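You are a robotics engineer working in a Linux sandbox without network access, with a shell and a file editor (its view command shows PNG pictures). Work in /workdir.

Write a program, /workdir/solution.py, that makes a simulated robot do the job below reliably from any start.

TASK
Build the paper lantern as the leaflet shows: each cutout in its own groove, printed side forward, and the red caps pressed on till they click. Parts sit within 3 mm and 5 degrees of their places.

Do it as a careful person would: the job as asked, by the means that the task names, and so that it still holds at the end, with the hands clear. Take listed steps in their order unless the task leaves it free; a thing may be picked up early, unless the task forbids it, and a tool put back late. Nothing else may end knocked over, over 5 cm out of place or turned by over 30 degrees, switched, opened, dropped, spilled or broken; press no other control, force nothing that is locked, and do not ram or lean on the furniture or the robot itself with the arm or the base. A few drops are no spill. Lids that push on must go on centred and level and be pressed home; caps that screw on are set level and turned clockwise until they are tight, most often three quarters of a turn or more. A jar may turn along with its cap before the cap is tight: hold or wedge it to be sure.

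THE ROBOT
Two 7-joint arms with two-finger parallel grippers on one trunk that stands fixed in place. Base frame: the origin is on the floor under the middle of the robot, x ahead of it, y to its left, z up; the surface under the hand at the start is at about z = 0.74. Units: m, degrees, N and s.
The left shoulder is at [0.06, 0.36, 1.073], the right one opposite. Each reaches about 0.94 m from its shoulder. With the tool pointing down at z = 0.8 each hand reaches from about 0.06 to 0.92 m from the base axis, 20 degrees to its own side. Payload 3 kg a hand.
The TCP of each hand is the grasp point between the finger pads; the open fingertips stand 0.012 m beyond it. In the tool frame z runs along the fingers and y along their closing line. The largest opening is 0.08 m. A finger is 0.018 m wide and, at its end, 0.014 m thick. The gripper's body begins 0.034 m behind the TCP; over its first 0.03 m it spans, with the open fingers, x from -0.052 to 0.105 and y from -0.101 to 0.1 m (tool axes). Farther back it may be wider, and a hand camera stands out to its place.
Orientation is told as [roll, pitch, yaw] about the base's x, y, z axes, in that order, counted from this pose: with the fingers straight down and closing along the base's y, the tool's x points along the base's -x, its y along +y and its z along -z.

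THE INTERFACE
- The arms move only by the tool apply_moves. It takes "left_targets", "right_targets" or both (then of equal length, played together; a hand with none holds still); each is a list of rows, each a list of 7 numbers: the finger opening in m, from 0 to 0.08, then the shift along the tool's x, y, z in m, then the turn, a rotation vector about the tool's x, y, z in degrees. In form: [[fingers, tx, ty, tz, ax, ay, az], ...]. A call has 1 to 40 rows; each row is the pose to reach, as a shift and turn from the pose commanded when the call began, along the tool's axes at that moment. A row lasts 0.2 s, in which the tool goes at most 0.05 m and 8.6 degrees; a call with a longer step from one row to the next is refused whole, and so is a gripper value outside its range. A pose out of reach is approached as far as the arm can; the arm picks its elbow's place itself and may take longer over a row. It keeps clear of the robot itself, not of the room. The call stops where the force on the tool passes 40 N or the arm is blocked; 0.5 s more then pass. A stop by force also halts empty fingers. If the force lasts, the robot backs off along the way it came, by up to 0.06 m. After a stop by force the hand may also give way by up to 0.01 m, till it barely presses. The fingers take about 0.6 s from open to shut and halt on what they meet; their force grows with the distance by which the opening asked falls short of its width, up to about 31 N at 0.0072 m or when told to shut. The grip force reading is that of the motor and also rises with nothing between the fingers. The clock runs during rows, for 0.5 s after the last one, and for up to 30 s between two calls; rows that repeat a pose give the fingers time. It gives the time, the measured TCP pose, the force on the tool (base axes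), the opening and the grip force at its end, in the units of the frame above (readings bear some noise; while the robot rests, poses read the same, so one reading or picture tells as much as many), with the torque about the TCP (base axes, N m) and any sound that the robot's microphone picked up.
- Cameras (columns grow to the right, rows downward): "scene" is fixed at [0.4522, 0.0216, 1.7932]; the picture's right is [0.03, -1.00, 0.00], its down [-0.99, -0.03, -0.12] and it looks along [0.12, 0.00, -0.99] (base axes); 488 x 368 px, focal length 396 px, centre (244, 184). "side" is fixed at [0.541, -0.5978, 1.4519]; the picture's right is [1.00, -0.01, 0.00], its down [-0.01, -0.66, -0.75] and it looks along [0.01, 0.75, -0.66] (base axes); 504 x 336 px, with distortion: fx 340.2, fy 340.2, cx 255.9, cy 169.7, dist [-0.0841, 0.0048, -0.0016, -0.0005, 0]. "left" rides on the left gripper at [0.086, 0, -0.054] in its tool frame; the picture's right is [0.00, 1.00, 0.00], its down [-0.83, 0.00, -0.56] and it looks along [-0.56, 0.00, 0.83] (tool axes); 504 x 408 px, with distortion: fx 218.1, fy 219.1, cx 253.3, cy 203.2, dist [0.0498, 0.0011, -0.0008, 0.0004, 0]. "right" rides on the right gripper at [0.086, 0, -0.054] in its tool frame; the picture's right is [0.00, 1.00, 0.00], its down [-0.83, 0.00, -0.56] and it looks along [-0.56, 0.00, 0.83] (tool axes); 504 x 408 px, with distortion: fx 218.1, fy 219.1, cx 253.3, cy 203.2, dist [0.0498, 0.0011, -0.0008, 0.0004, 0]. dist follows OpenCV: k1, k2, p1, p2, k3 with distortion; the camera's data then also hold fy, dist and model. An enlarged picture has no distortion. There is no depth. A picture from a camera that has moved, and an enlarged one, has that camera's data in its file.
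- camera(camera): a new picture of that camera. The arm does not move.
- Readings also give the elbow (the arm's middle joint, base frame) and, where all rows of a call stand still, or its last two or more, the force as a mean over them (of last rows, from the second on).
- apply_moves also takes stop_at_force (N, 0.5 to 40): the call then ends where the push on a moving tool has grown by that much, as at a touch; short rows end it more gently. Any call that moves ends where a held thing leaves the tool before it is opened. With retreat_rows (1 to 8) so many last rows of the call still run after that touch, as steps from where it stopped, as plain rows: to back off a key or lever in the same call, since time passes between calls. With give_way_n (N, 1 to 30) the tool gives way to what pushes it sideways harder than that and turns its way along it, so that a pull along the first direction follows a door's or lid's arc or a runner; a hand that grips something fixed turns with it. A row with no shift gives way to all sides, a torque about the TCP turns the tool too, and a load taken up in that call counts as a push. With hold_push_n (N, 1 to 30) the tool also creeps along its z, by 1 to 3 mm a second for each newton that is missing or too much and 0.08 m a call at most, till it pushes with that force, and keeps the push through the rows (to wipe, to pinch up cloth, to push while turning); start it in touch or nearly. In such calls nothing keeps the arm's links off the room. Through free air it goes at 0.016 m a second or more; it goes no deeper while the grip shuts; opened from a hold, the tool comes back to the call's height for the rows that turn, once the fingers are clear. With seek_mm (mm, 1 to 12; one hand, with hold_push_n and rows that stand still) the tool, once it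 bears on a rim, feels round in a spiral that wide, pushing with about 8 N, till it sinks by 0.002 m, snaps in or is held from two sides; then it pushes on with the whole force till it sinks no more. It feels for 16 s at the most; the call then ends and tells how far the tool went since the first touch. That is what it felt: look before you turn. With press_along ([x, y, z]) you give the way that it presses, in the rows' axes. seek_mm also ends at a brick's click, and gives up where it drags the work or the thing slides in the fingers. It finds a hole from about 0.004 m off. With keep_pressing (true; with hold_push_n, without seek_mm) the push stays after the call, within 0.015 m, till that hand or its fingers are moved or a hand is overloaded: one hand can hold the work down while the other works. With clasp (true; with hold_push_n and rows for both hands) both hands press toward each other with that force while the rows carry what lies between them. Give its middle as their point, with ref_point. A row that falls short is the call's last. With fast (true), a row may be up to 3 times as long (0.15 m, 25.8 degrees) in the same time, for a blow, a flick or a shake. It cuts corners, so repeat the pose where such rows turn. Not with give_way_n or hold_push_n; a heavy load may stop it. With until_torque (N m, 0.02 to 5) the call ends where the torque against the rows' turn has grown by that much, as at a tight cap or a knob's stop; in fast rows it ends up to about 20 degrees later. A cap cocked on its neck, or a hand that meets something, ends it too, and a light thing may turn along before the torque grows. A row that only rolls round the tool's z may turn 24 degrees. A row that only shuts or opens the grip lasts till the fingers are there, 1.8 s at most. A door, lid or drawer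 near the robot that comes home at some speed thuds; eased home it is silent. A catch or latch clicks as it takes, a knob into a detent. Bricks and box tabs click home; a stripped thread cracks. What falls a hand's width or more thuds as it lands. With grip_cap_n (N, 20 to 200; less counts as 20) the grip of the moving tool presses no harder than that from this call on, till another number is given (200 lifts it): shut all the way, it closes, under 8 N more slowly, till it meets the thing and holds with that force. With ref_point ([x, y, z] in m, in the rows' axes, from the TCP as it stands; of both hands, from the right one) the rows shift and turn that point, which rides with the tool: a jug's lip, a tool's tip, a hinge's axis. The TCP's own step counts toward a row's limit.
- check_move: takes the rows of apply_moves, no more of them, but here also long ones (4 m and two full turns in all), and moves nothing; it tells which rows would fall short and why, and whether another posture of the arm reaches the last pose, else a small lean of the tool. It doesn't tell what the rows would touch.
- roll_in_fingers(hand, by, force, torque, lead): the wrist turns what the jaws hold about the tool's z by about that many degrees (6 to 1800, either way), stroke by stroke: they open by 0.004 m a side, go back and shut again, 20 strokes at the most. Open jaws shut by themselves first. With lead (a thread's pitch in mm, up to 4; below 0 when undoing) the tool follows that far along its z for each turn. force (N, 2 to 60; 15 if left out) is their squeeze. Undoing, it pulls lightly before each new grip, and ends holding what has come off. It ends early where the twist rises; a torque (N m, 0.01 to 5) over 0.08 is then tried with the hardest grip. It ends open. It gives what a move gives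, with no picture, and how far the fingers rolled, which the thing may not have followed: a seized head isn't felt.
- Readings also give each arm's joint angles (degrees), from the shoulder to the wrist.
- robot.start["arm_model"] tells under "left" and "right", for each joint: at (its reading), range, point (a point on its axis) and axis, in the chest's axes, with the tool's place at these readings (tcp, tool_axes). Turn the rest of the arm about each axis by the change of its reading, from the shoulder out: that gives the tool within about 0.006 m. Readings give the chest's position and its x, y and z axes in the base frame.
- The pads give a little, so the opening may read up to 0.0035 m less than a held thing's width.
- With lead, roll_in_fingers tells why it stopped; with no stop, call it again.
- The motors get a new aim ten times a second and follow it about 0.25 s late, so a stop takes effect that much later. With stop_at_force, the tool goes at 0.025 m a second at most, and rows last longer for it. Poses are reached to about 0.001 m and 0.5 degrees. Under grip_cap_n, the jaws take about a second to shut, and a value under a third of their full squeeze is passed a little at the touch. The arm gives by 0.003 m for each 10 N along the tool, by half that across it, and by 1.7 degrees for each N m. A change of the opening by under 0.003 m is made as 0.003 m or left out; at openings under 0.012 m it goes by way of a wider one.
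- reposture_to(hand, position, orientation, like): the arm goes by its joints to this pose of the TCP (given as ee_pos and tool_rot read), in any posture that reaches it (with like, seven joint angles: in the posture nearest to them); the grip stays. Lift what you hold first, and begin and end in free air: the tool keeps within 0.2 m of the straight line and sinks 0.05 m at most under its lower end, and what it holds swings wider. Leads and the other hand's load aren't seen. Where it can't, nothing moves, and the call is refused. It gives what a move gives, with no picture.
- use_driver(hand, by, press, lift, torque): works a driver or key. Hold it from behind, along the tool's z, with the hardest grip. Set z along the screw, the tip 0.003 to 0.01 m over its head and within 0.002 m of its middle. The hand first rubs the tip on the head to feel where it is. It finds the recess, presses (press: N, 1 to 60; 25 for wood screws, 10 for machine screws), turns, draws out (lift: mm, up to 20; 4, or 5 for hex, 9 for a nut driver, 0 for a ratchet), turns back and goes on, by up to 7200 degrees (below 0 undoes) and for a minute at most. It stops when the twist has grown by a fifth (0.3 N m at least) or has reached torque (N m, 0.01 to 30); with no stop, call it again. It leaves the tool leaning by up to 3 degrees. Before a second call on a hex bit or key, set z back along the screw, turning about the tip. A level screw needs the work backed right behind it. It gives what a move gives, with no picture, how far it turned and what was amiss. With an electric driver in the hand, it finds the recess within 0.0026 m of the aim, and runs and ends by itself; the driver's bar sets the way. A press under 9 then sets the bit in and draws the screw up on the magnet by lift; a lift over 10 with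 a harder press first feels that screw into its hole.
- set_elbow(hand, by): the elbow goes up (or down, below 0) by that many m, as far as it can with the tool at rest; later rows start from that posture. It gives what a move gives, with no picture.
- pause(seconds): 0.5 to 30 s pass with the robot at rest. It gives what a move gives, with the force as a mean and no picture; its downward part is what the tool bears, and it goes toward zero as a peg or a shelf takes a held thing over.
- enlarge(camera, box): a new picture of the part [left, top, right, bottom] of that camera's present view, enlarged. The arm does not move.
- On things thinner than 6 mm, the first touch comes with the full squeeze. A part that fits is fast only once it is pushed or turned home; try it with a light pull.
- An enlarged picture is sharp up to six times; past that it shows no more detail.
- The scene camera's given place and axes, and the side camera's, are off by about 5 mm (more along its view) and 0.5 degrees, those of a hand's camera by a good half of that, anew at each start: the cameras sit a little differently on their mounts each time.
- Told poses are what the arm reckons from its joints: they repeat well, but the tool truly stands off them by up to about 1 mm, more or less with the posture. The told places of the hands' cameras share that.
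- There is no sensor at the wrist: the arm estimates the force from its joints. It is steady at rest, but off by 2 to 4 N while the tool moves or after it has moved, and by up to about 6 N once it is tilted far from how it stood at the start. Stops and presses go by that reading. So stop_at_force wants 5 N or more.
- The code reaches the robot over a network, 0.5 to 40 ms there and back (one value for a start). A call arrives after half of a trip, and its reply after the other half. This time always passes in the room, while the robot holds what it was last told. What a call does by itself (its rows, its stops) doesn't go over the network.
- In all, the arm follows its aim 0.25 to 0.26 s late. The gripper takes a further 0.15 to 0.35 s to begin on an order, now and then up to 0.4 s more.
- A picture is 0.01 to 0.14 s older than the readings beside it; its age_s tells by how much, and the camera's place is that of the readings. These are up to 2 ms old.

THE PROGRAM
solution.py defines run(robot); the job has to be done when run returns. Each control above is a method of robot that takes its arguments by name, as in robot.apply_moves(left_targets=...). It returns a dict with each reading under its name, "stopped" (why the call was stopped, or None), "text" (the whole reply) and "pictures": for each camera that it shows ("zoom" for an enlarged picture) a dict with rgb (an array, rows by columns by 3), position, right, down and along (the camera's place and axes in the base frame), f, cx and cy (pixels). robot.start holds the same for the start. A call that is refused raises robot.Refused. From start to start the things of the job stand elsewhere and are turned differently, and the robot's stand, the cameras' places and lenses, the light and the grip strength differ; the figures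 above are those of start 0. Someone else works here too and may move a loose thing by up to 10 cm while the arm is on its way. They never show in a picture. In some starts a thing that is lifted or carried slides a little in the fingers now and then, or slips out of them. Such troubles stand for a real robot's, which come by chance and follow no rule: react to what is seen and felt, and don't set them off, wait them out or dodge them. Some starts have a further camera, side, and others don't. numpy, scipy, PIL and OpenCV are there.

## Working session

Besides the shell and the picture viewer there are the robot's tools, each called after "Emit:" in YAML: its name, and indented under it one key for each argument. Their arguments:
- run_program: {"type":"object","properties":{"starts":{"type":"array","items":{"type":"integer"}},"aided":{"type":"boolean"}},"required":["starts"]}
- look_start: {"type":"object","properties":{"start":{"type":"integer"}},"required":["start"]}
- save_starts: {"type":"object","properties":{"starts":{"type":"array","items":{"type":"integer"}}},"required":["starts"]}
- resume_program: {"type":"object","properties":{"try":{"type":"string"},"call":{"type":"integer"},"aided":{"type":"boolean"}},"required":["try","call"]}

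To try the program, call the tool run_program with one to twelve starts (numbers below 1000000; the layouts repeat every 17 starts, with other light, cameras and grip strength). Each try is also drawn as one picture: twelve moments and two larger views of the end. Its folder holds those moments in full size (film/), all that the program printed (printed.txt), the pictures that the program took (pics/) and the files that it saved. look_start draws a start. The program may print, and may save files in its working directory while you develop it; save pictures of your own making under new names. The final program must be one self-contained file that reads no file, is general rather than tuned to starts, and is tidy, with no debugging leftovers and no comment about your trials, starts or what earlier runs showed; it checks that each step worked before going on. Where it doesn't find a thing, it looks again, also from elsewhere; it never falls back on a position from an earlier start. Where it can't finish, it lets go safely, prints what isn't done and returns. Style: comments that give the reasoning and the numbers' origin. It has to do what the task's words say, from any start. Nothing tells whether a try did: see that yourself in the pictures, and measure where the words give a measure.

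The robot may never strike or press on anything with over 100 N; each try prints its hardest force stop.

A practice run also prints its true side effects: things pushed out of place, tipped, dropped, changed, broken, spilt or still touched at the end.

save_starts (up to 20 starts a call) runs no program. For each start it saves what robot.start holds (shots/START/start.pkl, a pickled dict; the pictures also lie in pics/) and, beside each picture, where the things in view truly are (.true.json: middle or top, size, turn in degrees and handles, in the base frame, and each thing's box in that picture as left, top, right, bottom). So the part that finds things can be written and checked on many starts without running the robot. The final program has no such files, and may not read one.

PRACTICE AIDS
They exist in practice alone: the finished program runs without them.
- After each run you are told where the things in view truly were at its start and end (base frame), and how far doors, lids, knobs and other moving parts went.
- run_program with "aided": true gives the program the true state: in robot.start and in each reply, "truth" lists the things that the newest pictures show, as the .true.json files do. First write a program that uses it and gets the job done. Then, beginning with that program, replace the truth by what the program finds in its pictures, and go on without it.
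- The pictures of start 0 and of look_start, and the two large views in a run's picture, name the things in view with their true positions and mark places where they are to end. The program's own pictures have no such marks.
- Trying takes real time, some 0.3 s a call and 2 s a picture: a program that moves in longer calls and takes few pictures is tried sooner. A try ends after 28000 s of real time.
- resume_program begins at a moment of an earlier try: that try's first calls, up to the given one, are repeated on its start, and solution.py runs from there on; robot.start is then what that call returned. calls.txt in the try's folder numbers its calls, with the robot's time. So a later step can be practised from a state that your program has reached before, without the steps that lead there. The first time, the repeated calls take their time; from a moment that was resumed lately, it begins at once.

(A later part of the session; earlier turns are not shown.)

```bash
cd /workdir && cat src/40_arm.py src/50_bench.py
```

```text
# ----------------------------------------------------------------------------------------------
# One arm: reach, moves, grip and camera
# ----------------------------------------------------------------------------------------------

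# From robot.start["arm_model"]: shoulder to elbow, elbow to wrist, and the wrist's place,
# which is so far behind the TCP and so far off the tool's axis.
UPPER_ARM, FOREARM, WRIST_BEHIND, WRIST_ASIDE = 0.3266, 0.3928, 0.207, 0.088
FOLDED = 0.212    # from shoulder to wrist with the elbow at the end of its range
FOREARM_KINK = 12.1    # degrees between the forearm's roll axis and the line from elbow to wrist
WIDE_OPEN = 0.08


class Trouble(Exception):
    """A step didn't work and may be tried again. `lost` is the body that has to be found anew, if any."""

    def __init__(self, message, lost=None):
        super().__init__(message)
        self.lost = lost


class DeadEnd(Trouble):
    """Trying again helps only if a fresh look shows things to be otherwise."""


class Hand:
    def __init__(self, robot, side):
        self.robot, self.side = robot, side
        self.sign = 1 if side == "left" else -1
        model, self.lens = robot.start["arm_model"][side], robot.start["pictures"][side]
        self.shoulder = np.add(model["point"][0], robot.start["chest position"])
        self.roll_range = model["range"][6]
        self.mount = Body(None, MOUNT, (3, 3, 3, 0.4, 0.4, 0.4))    # the camera's stated error
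        self.base = np.eye(4)    # brings this arm's told poses into line with the other's
        self.reply = robot.start
        self.opening = min(self.width, WIDE_OPEN)
        self.held, self.held_width, self.clicks = None, 0.0, 0
        self.offset = np.eye(4)    # from the readings to the poses that the pictures tell
        self.T = self.reading()
        self.sync(View(self.lens, self.mount))

    @property
    def width(self):
        return self.reply[self.side + "_width"]

    @property
    def wound_up(self):
        """Straight moves let the first and third joints creep against each other, till the elbow sticks out."""
        first, _, third = self.reply[self.side + "_joint angles"][:3]
        return max(abs(first), abs(third)) > 85

    def reading(self):
        R = Rotation.from_euler("xyz", self.reply[self.side + "_tool_rot"], degrees=True).as_matrix()
        return pose(self.reply[self.side + "_ee_pos"] + self.offset[:3, 3], R @ FINGERS_DOWN @ self.offset[:3, :3])

    def sync(self, view):
        """Things are measured from the poses that the pictures tell, so bring the readings into line with those."""
        seen = view.carrier.T
        self.T = pose(self.T[:3, 3] + seen[:3, 3] - self.reading()[:3, 3], seen[:3, :3])
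        self.offset = np.eye(4)
        told = self.reading()
        self.offset = pose(seen[:3, 3] - told[:3, 3], told[:3, :3].T @ seen[:3, :3])

    def spare_reach(self, T):
        """By how much (m) the arm could stretch further at this pose."""
        local = T[:3, :3].T @ (T[:3, 3] - self.shoulder) - (0, 0, WRIST_BEHIND)
        return UPPER_ARM + FOREARM - np.hypot(np.hypot(*local[:2]) - WRIST_ASIDE, local[2])

    def posture(self, T):
        """With the elbow up: the wrist's place, its bend, how far that is turned away from downward,
        and its roll from the middle of its range (degrees)."""
        z = T[:3, 2]
        flange = T[:3, 3] - WRIST_BEHIND * z
        forearm = flange - self.shoulder
        for _ in range(4):
            aside = unit(forearm - z * (forearm @ z))
            wrist = flange - WRIST_ASIDE * aside
            line = wrist - self.shoulder
            span = np.linalg.norm(line)
            cosine = (span ** 2 + FOREARM ** 2 - UPPER_ARM ** 2) / (2 * span * FOREARM)
            dip = np.arccos(np.clip(cosine, -1, 1)) + np.radians(FOREARM_KINK)
            line /= span
            forearm = np.cos(dip) * line - np.sin(dip) * unit(UP - line * line[2])
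        roll = self.sign * np.degrees(np.arctan2(-aside @ T[:3, 1], -aside @ T[:3, 0]))
        swivel = angle_between(np.cross(forearm, z), np.cross(UP, line))
        return wrist, angle_between(forearm, z), swivel, wrap(roll - np.mean(self.roll_range))

    def strain(self, T):
        """A cost that grows as the arm nears full stretch, the end of a joint or a straight wrist."""
        spare = self.spare_reach(T) / MM
        if spare < 1.5:
            return np.inf
        wrist, bend, swivel, rolled = self.posture(T)
        roll = np.ptp(self.roll_range) / 2 - abs(rolled)
        if roll < 4 or not 12 < bend < 165 or swivel > 125 or np.linalg.norm(wrist - self.shoulder) < FOLDED + 0.03:
            return np.inf
        near_ends = max(0, 30 - roll) + max(0, 30 - bend) + max(0, swivel - 90)
        return 0.2 * max(0, 20 - spare) + 0.1 * near_ends + (165 - roll) / 200

    def within_reach(self, T, spare=1 * MM):
        """The pose, drawn in level toward the shoulder if the arm is too short for it."""
        for _ in range(4):
            lack = spare - self.spare_reach(T)
            if lack > 0:
                T = shifted(T, lack * unit((self.shoulder - T[:3, 3]) * (1, 1, 0)))
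        return T

    def twist(self, T):
        """The tool's turn about its own axis, counted so that it never wraps within the wrist's range."""
        level = swing(T[:3, 2], -UP) @ T[:3, :3] @ FINGERS_DOWN
        toward = T[:3, 3] - self.shoulder
        roll = np.mean(self.roll_range) + (self.posture(T)[3] if angle_between(T[:3, 2], -UP) > 30 else 0)
        about = np.degrees(np.arctan2(toward[1], toward[0])) + self.sign * roll
        return about + wrap(heading(level) - about)

    def line(self, A, B, step=0.04):
        """Poses from A (left out) to B: a straight line, turning the way that the wrist can."""
        (ta, tb), za = (self.twist(A), self.twist(B)), A[:3, 2]
        if gap(A, B)[1] < 20:
            tb = ta + wrap(tb - ta)
        lean = rotvec(swing(za, B[:3, 2]))
        count = int(max(gap(A, B)[0] / step, (abs(tb - ta) + 1.5 * np.linalg.norm(lean)) / 8)) + 1
        return [pose(A[:3, 3] + t * (B[:3, 3] - A[:3, 3]),
                     swing(-UP, turn(t * lean) @ za) @ turn((0, 0, ta + t * (tb - ta))) @ FINGERS_DOWN)
                for t in np.arange(1, count + 1) / count]

    def play(self, poses, **options):
        """One call of apply_moves. False if it was stopped or fell short."""
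        back = inverse(self.T)
        rows = [[float(v) for v in (self.opening, *(back @ T)[:3, 3], *rotvec(back @ T))] for T in poses]
        try:
            self.reply = self.robot.apply_moves(**{self.side + "_targets": rows}, **options)
        except self.robot.Refused as refusal:
            raise Trouble(f"a move was refused ({refusal})")
        arrived = not self.reply["stopped"] and "out of reach" not in self.reply["text"]
        self.clicks += any(sound in str(self.reply.get("heard")) for sound in ("snap", "click"))
        # Each call misses its aim by a fresh 0.3 mm or so, while the next one's rows count from the aim.
        # So after a short move the aim is the better guess of where they start, after a long one the reading.
        miss = poses[-1][:3, 3] - self.reading()[:3, 3]
        trust = max(0.0, 0.75 - gap(self.T, poses[-1])[0] / 0.2) * (arrived and np.linalg.norm(miss) < 2 * MM)
        self.T = shifted(self.reading(), trust * miss)
        self.check_load()
        return arrived

    def reposture(self, T, like):
        """Go to the pose by the joints, into the posture nearest to these angles. False if the arm can't."""
        orientation = Rotation.from_matrix(T[:3, :3] @ FINGERS_DOWN).as_euler("xyz", degrees=True)
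        try:
            self.reply = self.robot.reposture_to(hand=self.side, position=T[:3, 3].tolist(),
                                                 orientation=orientation.tolist(), like=[float(a) for a in like])
        except self.robot.Refused:
            return False
        self.T = self.reading()
        self.check_load()
        return not self.reply["stopped"]

    def check_load(self):
        if self.held and (self.width < self.held_width / 2 - 1 * MM or "left the tool" in self.reply["text"]):
            part = self.forget_load()
            raise Trouble(f"the {part.name} slipped out of the fingers", part)

    def forget_load(self):
        part, self.held = self.held, None
        part.T, part.hand = self.T @ part.T, None
        return part

    def move(self, *goals, step=0.04, rest=0, **options):
        """Go straight from goal to goal and rest at the last for so many rows. False if it didn't get there."""
        way = [T for A, B in zip((self.T, *goals), goals) for T in self.line(A, B, step)]
        poses = [self.within_reach(T) for T in way + way[-1:] * rest]
        if max(gap(self.T, T)[1] for T in goals) < 20 and len(poses) <= 40:
            return self.play(poses, **options)
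        # 20 rows turn by 160 degrees at most. Turning a tilted tool swings the elbow out fast, so that goes in short pieces.
        size = 4 if max(angle_between(T[:3, 2], -UP) for T in poses) > 30 else 20
        for i in range(0, len(poses), size):
            arrived = self.play(poses[i:i + size], **options)
            self.tuck_elbow()
            if not arrived:
                return False
        return True

    def tuck_elbow(self):
        """Bring the elbow back to the top if it has swung outward, where a wall may stand."""
        if self.sign * (self.reply[self.side + "_elbow"][1] - self.shoulder[1]) > 0.08:
            with contextlib.suppress(self.robot.Refused):
                self.reply = self.robot.set_elbow(hand=self.side, by=0.3)
                self.T = self.reading()
                self.check_load()

    def set_opening(self, opening, **options):
        self.opening = opening
        self.play([self.T], **options)

    def bodies(self):
        """The hand as the other one has to see it."""
        return [Body(gripper_shape(round(self.width / 2 / MM)), self.reading()), Body(HAND_REST, self.reading())]

    def look(self, points=None, margin=12):
        """A picture from where the hand is, enlarged to just hold these points (base frame)."""
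        lens = self.lens
        size = np.array(lens["rgb"].shape[1::-1], float)
        low, high = np.zeros(2), size
        if points is not None:
            local = apply(inverse(self.T @ self.mount.T), points)
            flat = np.clip(local[:, :2] / np.maximum(local[:, 2:], 0.01), -1.3, 1.3)
            flat *= 1 + lens.get("dist", [0])[0] * np.sum(flat ** 2, 1, keepdims=True)
            pixels = np.clip(flat * lens["f"] + (lens["cx"], lens["cy"]), 0, size)
            # Past six times, enlarging adds no detail.
            part = size * np.clip(np.max((np.ptp(pixels, axis=0) + 2 * margin) / size), 1 / 6, 1)
            low = np.clip((pixels.min(0) + pixels.max(0) - part) / 2, 0, size - part)
            high = low + part
        reply = self.robot.enlarge(camera=self.side, box=[int(round(v)) for v in (*low, *high)])
        gripper = Body(gripper_shape(round(self.width / 2 / MM * 4) / 4), np.eye(4), hand=self)
        view = View(reply["pictures"]["zoom"], self.mount, [gripper] + [self.held] * bool(self.held))
        view.carrier.T = self.base @ view.carrier.T
        self.sync(view)
        return view


class Room:
    """A map of how high things stand. Nothing on the table overhangs, so where a hand is clear of
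    this map, so is its way straight up."""

    CELL, CORNER, CELLS = 2 * MM, np.array([0.0, -0.8]), (650, 850)
    MARGINS = (2, 4, 8, 14)    # mm

    def __init__(self, bodies, table):
        heights = np.full(self.CELLS, table, np.float32)
        pieces = [apply(body.T, solid.corners) for body in bodies for solid in body.shape.solids]
        for corners in sorted(pieces, key=lambda c: c[:, 2].max()):
            cells = np.round((corners[:, 1::-1] - self.CORNER[::-1]) / self.CELL * 16).astype(np.int32)
            cv2.fillConvexPoly(heights, cv2.convexHull(cells), float(corners[:, 2].max()), shift=4)
        self.grown = [cv2.dilate(heights, cv2.getStructuringElement(cv2.MORPH_ELLIPSE, (m + 1, m + 1)))
                      for m in self.MARGINS]

    def heights(self, points, grown=0):
        cells = np.clip(np.round((points[:, :2] - self.CORNER) / self.CELL).astype(int), 0, np.array(self.CELLS) - 1)
        return self.grown[grown][cells[:, 0], cells[:, 1]]

    def margin(self, points, loose):
        """The widest of the margins (mm) that the points keep. Those not `loose` (fingertips)
        are meant to come close to what is under them."""
        kept = 0
        for i, margin in enumerate(self.MARGINS):
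            if np.any(points[:, 2] - np.where(loose, margin, 0.5) * MM < self.heights(points, i)):
                break
            kept = margin
        return kept

    def clearance(self, hand, T, opening):
        """The margin that a hand, with its wrist, keeps at a pose."""
        own = hand_skin(round(opening / 2 / MM))
        points = np.vstack([apply(T, own), hand.posture(T)[0] + WRIST_BALL])
        return self.margin(points, np.r_[own[:, 2] < 0, np.ones(len(WRIST_BALL), bool)])


WRIST_BALL = lathe([(25, -68), (55, -45), (72, 0)], sides=16).skin(8 * MM)


@functools.lru_cache(maxsize=None)
def hand_skin(half):
    return np.vstack([gripper_shape(half).skin, HAND_REST.skin])

# ----------------------------------------------------------------------------------------------
# What stands where, and moving the hands safely above it
# ----------------------------------------------------------------------------------------------

ON_MAT = TABLE + MAT_HEIGHT * MM
SAFE_HEIGHT = ON_MAT + (WALL_TOP + 30 + 15) * MM    # 15 mm over the finished lantern's knob
FLAT = (4, 4, 1.5, 0.3, 0.3, 2)    # slack of a thing that stands level
POSTURE = (0.3, 0.3, 0.3, 0.05, 0.05, 0.05)    # slack of a told pose of the tool
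TOUCH = 8.0    # N; the force reading drifts by up to 6


class OutOfView(Trouble):
    pass


def eye_pose(eye, yaw, pitch=0.0):
    """The tool's pose that puts its camera at `eye`; at pitch 0 that looks 34 degrees ahead of straight down."""
    R = turn((0, 0, yaw)) @ turn((0, pitch, 0)) @ FINGERS_DOWN
    return pose(eye - R @ MOUNT[:3, 3], R)


class Bench:
    def __init__(self, robot):
        self.hands = self.left, self.right = [Hand(robot, side) for side in ("left", "right")]
        self.mat = self.frame = self.keep_out = None
        self.stands, self.parts = [], []

    def other(self, hand):
        return self.left if hand is self.right else self.right

    def bodies(self, *without):
        """All that is known to stand on the table."""
        known = [self.mat, self.keep_out, self.frame, *self.stands, *self.parts]
        return [b for b in known if b and not b.hand and b not in without]

    def room(self, *without):
        return Room(self.bodies(*without), TABLE)

    def riders(self, body):
        """The parts that sit in the frame, or in a stand."""
        return [p for p in self.parts if not p.hand and (p.stand is body or body is self.frame and p.seat is not None)]

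    def raised(self, hand, T, spare=0.0):
        """The pose, lifted till the hand and its load pass over everything."""
        points = hand_skin(round(WIDE_OPEN / 2 / MM))
        if hand.held:
            points = np.vstack([points, apply(hand.held.T, hand.held.shape.bounds)])
        height = max([SAFE_HEIGHT] + [apply(p.T, p.shape.bounds)[:, 2].max() + 15 * MM for p in self.parts if not p.hand])
        return shifted(T, UP * max(0.0, height + spare - apply(T, points)[:, 2].min()))

    def rise(self, hand, spare=0.0):
        top = self.raised(hand, hand.T, spare)
        if gap(hand.T, top)[0] > 2 * MM and not hand.move(top, step=0.025) and hand.reply["stopped"]:
            raise Trouble(f"the {hand.side} hand was stopped on its way up")

    def travel(self, hand, goal, alone=True):
        """Up, and over to above the goal. The other hand first gets out of the way."""
        if alone:
            self.park(self.other(hand))
        if hand.wound_up:
            self.park(hand)
        hand.tuck_elbow()
        self.rise(hand)
        way = [self.raised(hand, T) for T in hand.line(hand.T, self.raised(hand, goal))]
        if not hand.move(*way, rest=2) and hand.reply["stopped"]:
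            raise Trouble(f"the {hand.side} hand was stopped on its way")

    def park(self, hand):
        """High up in front of its own shoulder. Going by the joints brings the elbow back to the top;
        the tool may sink by 50 mm on such a way."""
        home = pose(hand.shoulder + (0.29, 0.05 * hand.sign, 0.03), FINGERS_DOWN)
        if gap(hand.T, home)[0] > 0.02 or hand.wound_up:
            self.rise(hand, 0.05)
            if not hand.reposture(home, like=(0, -50, 0, 155, 0, 75, 0)):
                hand.move(home)

    def look_at(self, body, slant=20, yaws=range(-80, 81, 20), hands=None, distance=0.28, through=None):
        """A close picture of a body, `slant` degrees off straight down, from where it shows best."""
        corners = apply(body.T, body.shape.bounds)
        samples = apply(body.T, body.shape.skin[::max(1, len(body.shape.skin) // 40)]) + 2 * MM * UP
        options, room = [], self.room()
        for hand, yaw in itertools.product(hands or [h for h in self.hands if not h.held], yaws):
            eye = corners.mean(0) + turn((0, 0, yaw)) @ turn((0, -slant, 0)) @ UP * distance
            T = hand.within_reach(self.raised(hand, eye_pose(eye, yaw)), 5 * MM)
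            seen_from = (T @ MOUNT)[:3, 3]
            hidden = np.zeros(len(samples), bool)
            for other in self.bodies(through or body, self.mat, *self.riders(through or body)):
                into = inverse(other.T)
                hidden |= other.shape.hides(apply(into, seen_from), apply(into, samples), 2 * MM)
            cost = hand.strain(T) + 30 * hidden.mean() + 100 * np.linalg.norm(seen_from - eye)
            if room.clearance(hand, T, WIDE_OPEN):
                options.append((cost + 3 * gap(hand.T, T)[0], hand, T))
        cost, hand, T = min(options, key=lambda option: option[0], default=(np.inf, None, None))
        if cost == np.inf:
            raise OutOfView(f"no camera gets a view of the {body.name}")
        self.travel(hand, T)
        return hand.look(corners, margin=14)

    def look_around(self, part, place, distance):
        """Pictures from three sides of the place (a Body) where a part may lie."""
        views = []
        for yaws in ((-30, -10, 10, 30), (-110, -90, -70, -50), (50, 70, 90, 110)):
            with contextlib.suppress(OutOfView):
                views.append(self.look_at(place, 28, yaws, distance=distance, through=part))
        return views

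    def floor_under(self, T):
        on_mat = self.mat and MAT.outside(apply(inverse(self.mat.T), [*T[:2, 3], TABLE + MM])) < 0
        return ON_MAT if on_mat else TABLE

    def note_slot(self, card):
        """A card that fell stands in a slot again if it is on edge, with its foot between a stand's posts."""
        for stand in self.stands:
            off = inverse(stand.T) @ card.T
            x, y, z = off[:3, 3] / MM
            if abs(x) < 20 and abs(y) < 70 and STAND_FLOOR / 2 < z < STAND_TOP - 5 and off[2, 2] > 0.98:
                foot = np.array([x, round(2 * y / SLOT_PITCH) * SLOT_PITCH / 2, z]) * MM
                card.stand, card.slot = stand, pose(foot, swing(off[:3, 1], (0, np.sign(off[1, 1]), 0)) @ off[:3, :3])
                card.T = stand.T @ card.slot

    def put(self, body, T):
        """Note a new pose of a body. What sits in it goes along."""
        for part in self.riders(body):
            part.T = T @ inverse(body.T) @ part.T
        body.T = T

    def refit(self, views, body, reach=0.0, slack=None, enough=0.65):
        """Correct a standing body's pose from pictures, searching `reach` mm around; True if it is there."""
        roof = [p for p in self.riders(body) if p.kind is ROOFS]
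        others, twin = self.bodies(body, *roof), Body(ROOFED_FRAME if roof else body.shape, body.T, name=body.name)
        in_slot = getattr(body, "stand", None)
        if in_slot:
            # Seen edge-on, a card is a few thin lines. Its slot holds the foot, so only its lean is open.
            twin.T, slack, reaches = body.stand.T @ body.slot, (2, 0.4, 1, 1.5, 0.3, 0.4), (1, 0.6, 0.4)
            snap(views[-1:], twin, grid_moves(spread(4, 1), about_x=spread(5, 0.25)), 0.3, others)
        else:
            turns = np.abs(body.shape.bounds[:, :2]).max() > 0.05    # the small parts are round
            coarse, fine = spread(reach, 1.5), spread(1.5, 0.5)
            snap(views[-1:], twin, grid_moves(coarse, coarse, about_z=spread(reach / 4 * turns, 1)), 0.9, others)
            snap(views[-1:], twin, grid_moves(fine, fine, about_z=spread(0.8 * turns, 0.4)), 0.3, others)
            reaches = (1, 0.6, 0.4) if body.shape is CARD else (2.5, 1.5, 0.8, 0.4)
        # The last picture counts as it is told; those from other postures may be off by a little.
        apart = [v.carrier.loosen(POSTURE) for v in views if gap(v.carrier.T, views[-1].carrier.T)[0] > 5 * MM]
        if twin.loosen(slack or body.slack).slack is FLAT:
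            twin.prior = upright(*twin.T[:2, 3], ON_MAT, heading(twin.T))
        fit(views, [twin], others, reaches, apart)
        found = twin.support > enough and twin.seen >= 12
        if found:
            # A card counts as upright in its slot. The pads will make it so: one that leans may lift its stand.
            self.put(body, pose(twin.T[:3, 3], body.T[:3, :3]) if in_slot else twin.T)
        return found
```

```bash
cd /workdir && cat src/30_vision.py src/35_search.py && cat dev/hook.py dev/replay.py
```

```text
# ----------------------------------------------------------------------------------------------
# Pictures, and fitting shapes to their edges
# ----------------------------------------------------------------------------------------------

# Where a hand's camera is told to sit (tool axes); its x is the picture's right, its z the view.
MOUNT = pose((0.086, 0.0, -0.05405), turn((0, -34.22, 0)) @ turn((0, 0, 90)))


class Body:
    """A shape with a pose: in the base frame, or in the tool frame of the hand that holds it.

    `slack` says how far a fit may move it from `prior`: three shifts (mm) and three turns
    (degrees) along its own axes."""

    def __init__(self, shape, T, slack=None, hand=None, name=""):
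        self.shape, self.T, self.hand, self.name = shape, T, hand, name
        self.prior, self.slack = T, slack
        self.support = self.seen = 0.0
        self.colour = None

    @property
    def middle(self):
        return apply(self.T, self.shape.bounds.mean(0))

    def loosen(self, slack, T=None):
        self.T = self.prior = self.T if T is None else T
        self.slack = slack
        return self

    def nudge(self, step):
        self.T = self.T @ pose(step[:3], turn(np.degrees(step[3:])))


class View:
    """An undistorted picture with its camera. For a hand's camera, `mount` is a Body in the tool frame."""

    def __init__(self, picture, mount=None, blockers=()):
        self.rgb = np.asarray(picture["rgb"])[..., :3]
        self.smooth = cv2.GaussianBlur(self.rgb.astype(np.float32), (0, 0), 0.7)
        self.f, self.centre = float(picture["f"]), np.array([picture["cx"], picture["cy"]], float)
        self.size = np.array(self.rgb.shape[1::-1])
        axes = np.column_stack([picture[k] for k in ("right", "down", "along")])
        told = pose(picture["position"], Rotation.from_matrix(axes).as_matrix())
        self.mount, self.blockers, self.tensors = mount, list(blockers), {}
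        # The told pose of the tool is a Body too, so that a fit can allow for its small errors.
        self.carrier = Body(None, told @ inverse(MOUNT) if mount else told)

    @property
    def camera(self):
        return self.carrier.T @ self.mount.T if self.mount else self.carrier.T

    def place(self, body):
        """A body's pose in the base frame when the picture was taken."""
        return self.carrier.T @ body.T if body.hand else body.T

    def project(self, points):
        """Pixels and depths of points in the base frame."""
        local = apply(inverse(self.camera), points)
        depth = np.maximum(local[..., 2], 1e-3)
        return local[..., :2] / depth[..., None] * self.f + self.centre, depth

    def on_level(self, pixels, z):
        """Where the lines of sight through these pixels meet the level z."""
        flat = (np.asarray(pixels, float) - self.centre) / self.f
        rays = np.concatenate([flat, np.ones_like(flat[..., :1])], -1) @ self.camera[:3, :3].T
        eye = self.camera[:3, 3]
        return eye + rays * ((z - eye[2]) / np.minimum(rays[..., 2], -1e-3))[..., None]

    def edge_tensor(self, blur_px):
        """Direction and (saturated) strength of the colour edges, spread over so many pixels."""
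        if blur_px not in self.tensors:
            gx, gy = (cv2.Sobel(self.smooth, cv2.CV_32F, *d) / 8 for d in ((1, 0), (0, 1)))
            tensor = np.dstack([(gx * gx).sum(2), (gx * gy).sum(2), (gy * gy).sum(2)])
            tensor /= tensor[..., :1] + tensor[..., 2:] + 10.0 ** 2
            self.tensors[blur_px] = cv2.GaussianBlur(tensor, (0, 0), blur_px)
        return self.tensors[blur_px]

    def inside(self, pixels, margin=3):
        return np.all((pixels > margin) & (pixels < self.size - 1 - margin), -1)

    def visible(self, points, others=(), grow=1.0 * MM, own=None):
        """Which points (of the body `own`) lie in the picture, behind neither the hand nor other bodies."""
        shown = self.inside(self.project(points)[0])
        for body in dict.fromkeys(b for b in [*self.blockers, *others] if b is not own):
            into = inverse(self.place(body))
            shown[shown] = ~body.shape.hides(apply(into, self.camera[:3, 3]), apply(into, points[shown]), grow)
        return shown


def sample(image, pixels):
    """Bilinear look-up at an array of (column, row)."""
    flat = pixels.reshape(-1, 2).astype(np.float32)
    count = len(flat)
    flat = np.resize(flat, (count // 1024 + 1, 1024, 2))
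    values = cv2.remap(image, flat, None, cv2.INTER_LINEAR, borderMode=cv2.BORDER_REPLICATE)
    return values.reshape((-1,) + image.shape[2:])[:count].reshape(pixels.shape[:-1] + image.shape[2:])


class Outline:
    """The points on a body's edges that a view should show, and where it does show edges near them."""

    def __init__(self, view, body, others, spacing_px=7.0, grow=1.0 * MM):
        self.view, self.body = view, body
        T, shape = view.place(body), body.shape
        points, edge = shape.outline(apply(inverse(T), view.camera[:3, 3]), spacing_px / view.f)
        shown = view.visible(apply(T, points), others, grow, body)
        self.points, self.edge = points[shown], edge[shown]
        self.tangents = unit(shape.b[self.edge] - shape.a[self.edge])

    def in_picture(self):
        T = self.view.place(self.body)
        pixels, depth = self.view.project(apply(T, self.points))
        ahead = self.view.project(apply(T, self.points + 1e-4 * self.tangents))[0]
        along = unit(ahead - pixels)
        return pixels, depth, along, along[:, ::-1] * (1, -1)

    def measure(self, reach):
        """Look across each point, up to `reach` (m; 2.5 px at least), for a step in colour."""
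        pixels, depth, along, self.normals = self.in_picture()
        span = np.clip(reach * self.view.f / depth, 2.5, 40)
        steps = np.arange(-np.ceil(span.max()) - 2, np.ceil(span.max()) + 2.1, 0.5)
        grid = pixels[:, None] + steps[:, None] * self.normals[:, None]
        profile = sum(sample(self.view.smooth, grid + k * along[:, None]) for k in (-2, -1, 0, 1, 2)) / 5
        slope = np.linalg.norm(profile[:, 2:] - profile[:, :-2], axis=2)    # levels per pixel
        left, mid, right, steps = slope[:, :-2], slope[:, 1:-1], slope[:, 2:], steps[2:-2]
        peak = (mid >= left) & (mid > right) & (np.abs(steps) <= span[:, None])
        merit = peak * np.sqrt(np.minimum(mid, 40)) * np.exp(-0.7 * (steps / span[:, None]) ** 2)
        i, j = np.arange(len(pixels)), merit.argmax(1)
        bend = np.minimum(left[i, j] - 2 * mid[i, j] + right[i, j], -1e-6)
        offset = steps[j] + 0.25 * np.clip((left[i, j] - right[i, j]) / bend, -1, 1)
        self.found = pixels + offset[:, None] * self.normals
        # Grain alone gives slopes of up to about 2 levels a pixel; from 8 on an edge is beyond doubt.
        self.quality = np.clip((mid[i, j] - 2) / 6, 0, 1) * peak[i, j]
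        # Points on one edge share their errors, so a long edge counts as no more than four.
        self.share = np.minimum(1, 4 / np.bincount(self.edge)[self.edge])

    def residuals(self):
        """Distances (m) from the edges found, their noise, the points, and d(distance)/d(point)."""
        view = self.view
        points = apply(view.place(self.body), self.points)
        pixels, depth = view.project(points)
        slant = np.sum(self.normals * (pixels - view.centre), 1) / view.f
        gradient = np.c_[self.normals, -slant] @ view.camera[:3, :3].T
        scale = depth / view.f
        noise = np.hypot(0.4 * scale, 0.12 * MM)    # 0.4 px in the picture, 0.12 mm in the shapes
        return np.sum(self.normals * (pixels - self.found), 1) * scale, noise, points, gradient


def solve(outlines, free, reach):
    """One robust Gauss-Newton step on the poses of the free bodies."""
    column = {id(b): slice(6 * i, 6 * i + 6) for i, b in enumerate(free)}
    H, g = np.zeros((6 * len(free),) * 2), np.zeros(6 * len(free))
    for body in free:
        slack = np.r_[np.array(body.slack[:3]) * MM, np.radians(body.slack[3:])]
        off = inverse(body.prior) @ body.T
        H[column[id(body)], column[id(body)]] += np.diag(slack ** -2)
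        g[column[id(body)]] += np.r_[off[:3, 3], np.radians(rotvec(off))] / slack ** 2
    for o in outlines:
        r, noise, points, gradient = o.residuals()
        movers = [(o.body, o.view.place(o.body), 1), (o.view.mount, o.view.camera, -1)]
        if not o.body.hand:
            movers.append((o.view.carrier, o.view.carrier.T, -1))
        J = np.zeros((len(r), len(g)))
        for body, T, sign in movers:
            if id(body) in column:
                J[:, column[id(body)]] = sign * np.c_[gradient @ T[:3, :3],
                                                      np.cross(points - T[:3, 3], gradient) @ T[:3, :3]]
        weight = o.quality * o.share / noise ** 2 / (1 + (r / np.maximum(2 * noise, reach / 2)) ** 2) ** 2
        H += J.T @ (J * weight[:, None])
        g += J.T @ (weight * r)
    step = -np.linalg.solve(H, g)
    for body in free:
        body.nudge(step[column[id(body)]])


def fit(views, bodies, others=(), reaches=(4, 2, 1, 0.5), also_free=()):
    """Move the bodies onto the edges in the views, looking ever less far (mm).

    Each body's `support` is then the part of its visible outline that lies on an edge."""
    free = [b for b in [*bodies, *also_free] if b.slack is not None]
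    outlines = []
    for reach in np.array(reaches) * MM:
        outlines = [Outline(v, b, [*bodies, *others], grow=min(reach, 1.5 * MM)) for v in views for b in bodies]
        outlines = [o for o in outlines if len(o.points)]
        for o in outlines:
            o.measure(reach)
        for _ in range(3):
            solve(outlines, free, reach)
    for body in bodies:
        hits = [np.zeros(0)]
        for o in outlines:
            if o.body is body:
                r, noise = o.residuals()[:2]
                hits.append((np.abs(r) < 2.5 * noise) & (o.quality > 0.15))
        hits = np.concatenate(hits)
        body.seen, body.support = len(hits), hits.sum() / max(len(hits), 1)
    return outlines


def edge_scores(view, body, moves, blur, others=()):
    """How well the body's outline lies on edges after each of many small moves (4 x 4, its own axes)."""
    outline = Outline(view, body, others, spacing_px=10.0)
    if len(outline.points) < 8:
        return np.zeros(len(moves))
    _, depth, _, normals = outline.in_picture()
    nx, ny = normals.T
    blur_px = max(1.0, round(2 * blur * MM * view.f / np.median(depth)) / 2)
    placed = view.place(body) @ moves
    pixels = view.project(outline.points @ placed[:, :3, :3].transpose(0, 2, 1) + placed[:, None, :3, 3])[0]
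    xx, xy, yy = np.moveaxis(sample(view.edge_tensor(blur_px), pixels), -1, 0)
    across = xx * nx * nx + 2 * xy * nx * ny + yy * ny * ny
    # An edge along the outline counts for it, one across it (clutter) against it.
    # Long edges count with the root of their length, so that short ones are heard too.
    weight = np.bincount(outline.edge)[outline.edge] ** -0.5
    return ((1.5 * across - 0.5 * (xx + yy)) * view.inside(pixels)) @ weight / weight.sum()


def grid_moves(x=(0,), y=(0,), z=(0,), about_x=(0,), about_y=(0,), about_z=(0,)):
    """All combinations of these shifts (mm) and turns (degrees), as poses."""
    grid = np.array(list(itertools.product(x, y, z, about_x, about_y, about_z)), float)
    moves = turns_about(Rotation.from_rotvec(grid[:, 3:], degrees=True), np.zeros(3))
    moves[:, :3, 3] += grid[:, :3] * MM
    return moves


def spread(limit, step):
    return np.arange(-round(limit / step), round(limit / step) + 1) * step


def snap(views, body, moves, blur, others=()):
    """Make the one of these moves after which the body fits the views best, give or take `blur` mm."""
    scores = sum(edge_scores(v, body, moves, blur, others) for v in views)
    body.T = body.T @ moves[scores.argmax()]
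    return scores.max() / len(views)

class PlanView:
    """Pictures redrawn as from straight above, for finding a shape wherever and however it is turned."""

    CELL, CORNER, CELLS = 2 * MM, np.array([0.25, -0.6]), (400, 640)    # what the two arms reach

    def __init__(self, views):
        self.views, self.spectra = views, {}
        self.places = self.CORNER + np.stack(np.indices(self.CELLS), -1) * self.CELL

    def redrawn(self, view, z):
        """The picture as if all of it lay at the level z, and which cells it covers."""
        points = np.dstack([self.places, np.full(self.CELLS, z)])
        pixels = view.project(points)[0]
        coarse = view.visible(points[2::4, 2::4].reshape(-1, 3), grow=3 * MM).reshape(np.array(self.CELLS) // 4)
        return sample(view.smooth, pixels), np.kron(ndimage.binary_erosion(coarse), np.ones((4, 4), bool))

    def spectrum(self, z):
        """Edges at the level z, as complex numbers of twice their direction: so both sides of a
        line agree, and edges that cross (the mat's grid, clutter) cancel."""
        key = round(z / MM)
        if key not in self.spectra:
            field, count = 0, 0.5
            for view in self.views:
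                image, covered = self.redrawn(view, z)
                g = (cv2.Sobel(image, cv2.CV_32F, 0, 1) + 1j * cv2.Sobel(image, cv2.CV_32F, 1, 0)) / 8
                field = field + covered * (g * g).sum(2) / ((np.abs(g) ** 2).sum(2) + 10.0 ** 2)
                count = count + covered
            self.spectra[key] = fft.fft2(ndimage.gaussian_filter(field / count, 1.3).astype(np.complex64))
        return self.spectra[key]

    def search(self, shape, z, yaws, count):
        """The upright poses at which the shape's level rims lie best on edges, best first."""
        rim = shape.sharp & (np.abs(shape.a[:, 2] - shape.b[:, 2]) < 1e-6) & (
            np.maximum(shape.n1[:, 2], shape.n2[:, 2]) > 0.9)
        a, b = shape.a[rim], shape.b[rim]
        counts = np.ceil(np.linalg.norm(b - a, axis=1) / self.CELL).astype(int)
        along = np.concatenate([(np.arange(c) + 0.5) / c for c in counts])
        steps = np.repeat(b - a, counts, axis=0)
        points = np.repeat(a, counts, axis=0) + along[:, None] * steps
        normals = -np.exp(2j * np.arctan2(steps[:, 1], steps[:, 0]))
        weights = np.linalg.norm(steps, axis=1) / np.repeat(counts, counts)
        levels = np.round(points[:, 2], 4)
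        best, best_yaw = np.full(self.CELLS, -1.0), np.zeros(self.CELLS)
        for yaw in yaws:
            cells = np.round(apply(upright(0, 0, 0, yaw), points)[:, :2] / self.CELL).astype(int)
            product = 0
            for level in np.unique(levels):
                here, template = levels == level, np.zeros(self.CELLS, np.complex64)
                np.add.at(template, tuple(cells[here].T), (weights * normals)[here] * np.exp(2j * np.radians(yaw)))
                product = product + self.spectrum(z + level) * np.conj(fft.fft2(template))
            score = fft.ifft2(product).real / weights.sum()
            best_yaw[score > best], best = yaw, np.maximum(best, score)
        peaks = np.argwhere(best == ndimage.maximum_filter(best, 9))
        peaks = sorted(map(tuple, peaks), key=lambda cell: -best[cell])[:count]
        return [upright(*self.places[cell], z, best_yaw[cell]) for cell in peaks]

# ---- development only: log, record and draw ----
import pickle as _pk, time as _tm, os as _os, traceback as _tb, sys as _sys
_LOG = open(_os.environ.get('HOOKLOG', 'log.txt'), 'w'); _REC = []; _VIEWS = []; _ST = {'t': 0.0, 'n': 0, 'truth': {}}
def _log(*a): print(f"{_ST['n']:3d} {_ST['t']:5.1f}", *a, file=_LOG, flush=True)
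def _v(x, n=1): return '[' + ' '.join(f'{v:.{n}f}' for v in np.ravel(x)) + ']'
def _p6(T): return _v(T[:3, 3] * 1000) + _v(rotvec(T))
class _Spy:
    def __init__(s, robot): s.r = robot; s.start = robot.start; s.Refused = robot.Refused; _REC.append(('start', None, s.pack(robot.start)))
    def pack(s, o):
        o = dict(o)
        if 'pictures' in o: o['pictures'] = {k: {**p, 'rgb': cv2.imencode('.png', np.ascontiguousarray(p['rgb']))[1]} for k, p in o['pictures'].items()}
        return o
    def __getattr__(s, name):
        def call(**kw):
            o = getattr(s.r, name)(**kw); _ST['n'] += 1; _ST['t'] = o.get('time_s', _ST['t'])
            if not _os.environ.get('HOOKLOG'): _REC.append((name, kw, s.pack(o)))
            if name not in ('enlarge', 'camera'):
                side = 'left' if 'left_targets' in kw or kw.get('hand') == 'left' else 'right'
                extra = {k: v for k, v in kw.items() if 'targets' not in k}
                words = [l for l in o['text'].splitlines() if not l.startswith(('left_', 'right_', 'chest', 'time_s')) and 'joints allow' not in l]
                rows = kw.get(side + '_targets', [[0] * 7])
                _log('   ', name[:5], side[0], len(rows), _v(np.array(rows[-1][:4]) * 1000), extra or '', '->', _v(np.array(o[side + '_ee_pos']) * 1000), 'F', _v(o[side + '_force']), 'w %.1f g %.0f' % (o[side + '_width'] * 1000, o[side + '_grasp_force']), ' | '.join(words).split(';')[0].replace('the force on the tool changed by as much as was asked', 'touch')[:200])
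            return o
        return call
_View_init = View.__init__
def _vi(self, *a, **k):
    _View_init(self, *a, **k); self.number = _ST['n']
View.__init__ = _vi
_fit = fit
def fit(views, bodies, others=(), reaches=(4, 2, 1, 0.5), also_free=()):
    before = [b.T for b in bodies]
    O = _fit(views, bodies, others, reaches, also_free)
    for b, T in zip(bodies, before):
        _log('  fit', [v.number for v in views], b.name, '%.2f/%d' % (b.support, b.seen), 'moved', _p6(inverse(T) @ b.T), 'at', _v(b.T[:3, 3] * 1000), '%.1f tilt %.1f' % (heading(b.T), angle_between(b.T[:3, 2], -UP if b.hand else UP)))
    if _os.environ.get('HOOKDRAW'):
        for v in views:
            im = getattr(v, 'drawn', {}); v.drawn = im
            for b in bodies: im[b.name] = [(o.in_picture()[0], (np.abs(o.residuals()[0]) < 2.5 * o.residuals()[1]) & (o.quality > .15)) for o in O if o.view is v and o.body is b]
            pic = cv2.resize(np.ascontiguousarray(v.rgb), None, fx=2, fy=2, interpolation=cv2.INTER_CUBIC)
            for lst in im.values():
                for px, ok in lst:
                    for p, k in zip(px, ok): cv2.circle(pic, tuple(int(c) for c in ((p + .5) * 2 - .5) * 16), 20, (0, 255, 0) if k else (255, 0, 255), -1, cv2.LINE_AA, 4)
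            cv2.imwrite('%s/%03d.jpg' % (_os.environ['HOOKDRAW'], v.number), pic[..., ::-1])
    return O
def _wrap(cls, name, show=None):
    f = getattr(cls, name)
    def g(self, *a, **k):
        if not show: _log(name, *[getattr(x, 'name', getattr(x, 'side', x if isinstance(x, str) else '')) for x in a])
        t = _tm.process_time(); r = f(self, *a, **k)
        if show: _log(name, show(self, r, *a), 'cpu %.1f' % (_tm.process_time() - t))
        return r
    setattr(cls, name, g)
_wrap(Planner, 'plan', lambda s, p, *a: f"{p.part.name} {p.hand.side} grasp {_v(p.grasp[:3, 3] * 1000)} lean {angle_between(p.grasp[:3, 2], -UP):.0f} width {p.width} odd {p.odd} tool tilt {angle_between((p.part.T @ p.grasp)[:3, 2], -UP):.0f}")
_wrap(Planner, 'way_out', lambda s, r, *a: _v(r, 2))
_wrap(Planner, 'standing_place', lambda s, r, h: r is not None and f"{_p6(r)} tool tilt {angle_between(r[:3, 2], -UP):.0f} part tilt {angle_between((r @ h.held.T)[:3, 2], UP):.0f}")
_hunt = hunt
def hunt(views, part, *a):
    t = _tm.process_time(); r = _hunt(views, part, *a)
    _log('  hunt', [v.number for v in views], part.name, *[_v(apply(T, part.shape.bounds).mean(0) * 1000, 0) + '%.0f' % angle_between(T[:3, 2], UP) for T in r], 'cpu %.1f' % (_tm.process_time() - t))
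    return r
_wrap(Finder, 'calibrate', lambda s, r: ' '.join(_p6(inverse(MOUNT) @ h.mount.T) + _v(h.base[:3, 3] * 1000) for h in s.bench.hands))
for _c, _n in ((Builder, 'take'), (Builder, 'set_in'), (Builder, 'show_card'), (Builder, 'press'), (Finder, 'survey'), (Finder, 'examine'), (Builder, 'find_again'), (Builder, 'hand_over'), (Builder, 'stand_up'), (Builder, 'close_on')):
    _wrap(_c, _n)
_Trouble_init = Trouble.__init__
def _ti(self, *a):
    _log('TROUBLE', a[0]); _Trouble_init(self, *a)
Trouble.__init__ = _ti
_run = run
def run(robot):
    try:
        _run(_Spy(robot))
    except BaseException:
        _log(_tb.format_exc()); raise
    finally:
        _log('end cpu %.0f' % _tm.process_time())
        if not _os.environ.get('HOOKLOG'): _pk.dump(_REC, open('rec.pkl', 'wb'))
_play = Hand.play
def _pl(self, poses, **o):
    r = _play(self, poses, **o)
    b = _ST.get('b')
    if self.held and b and _ST.get('seat') is not None:
        A = inverse(b.frame.T @ _ST['seat']) @ self.reading() @ self.held.T; A = pose(rotation=_ST['seat'][:3, :3]) @ A @ pose(rotation=_ST['seat'][:3, :3].T)
        if np.linalg.norm(A[:2, 3]) < .01: _log('      off seat', _p6(A))
    return r
Hand.play = _pl
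_above = Builder.above
def _ab(self, hand, seat, *a):
    _ST['b'], _ST['seat'] = self.bench, seat; return _above(self, hand, seat, *a)
Builder.above = _ab
_wrap(Builder, 'seated', lambda s, r, p: f"{p.name} {r}")
"""replay.py RUN: run the present source on a recorded try; log in v/log.txt, overlays in v/o/"""
import sys,os,glob,pickle,shutil,cv2
shutil.rmtree('/workdir/v/o',ignore_errors=True); os.makedirs('/workdir/v/o')
os.environ['HOOKLOG']='/workdir/v/log.txt'; os.environ['HOOKDRAW']='/workdir/v/o'
for f in sorted(glob.glob('/workdir/src/[0-9]*.py'))+['/workdir/dev/hook.py']: exec(compile(open(f).read(),f,'exec'))
def unpack(o):
    if 'pictures' in o: o=dict(o,pictures={k:{**p,'rgb':cv2.imdecode(p['rgb'],1)} for k,p in o['pictures'].items()})
    return o
class End(BaseException): pass
class Fake:
    class Refused(Exception): pass
    def __init__(s,rec,stop): s.rec=rec; s.i=0; s.start=unpack(rec[0][2]); s.stop=stop
    def __getattr__(s,name):
        def call(**kw):
            s.i+=1
            if s.i>=len(s.rec) or s.i>s.stop or s.rec[s.i][0]!=name: print('replay ends at',s.i,name); raise End
            return unpack(s.rec[s.i][2])
        return call
if __name__=='__main__':
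    try: run(Fake(pickle.load(open(glob.glob('/workdir/runs/'+sys.argv[1]+'/rec.pkl')[0],'rb')),int(sys.argv[2]) if sys.argv[2:] else 1e9))
    except End: pass
```

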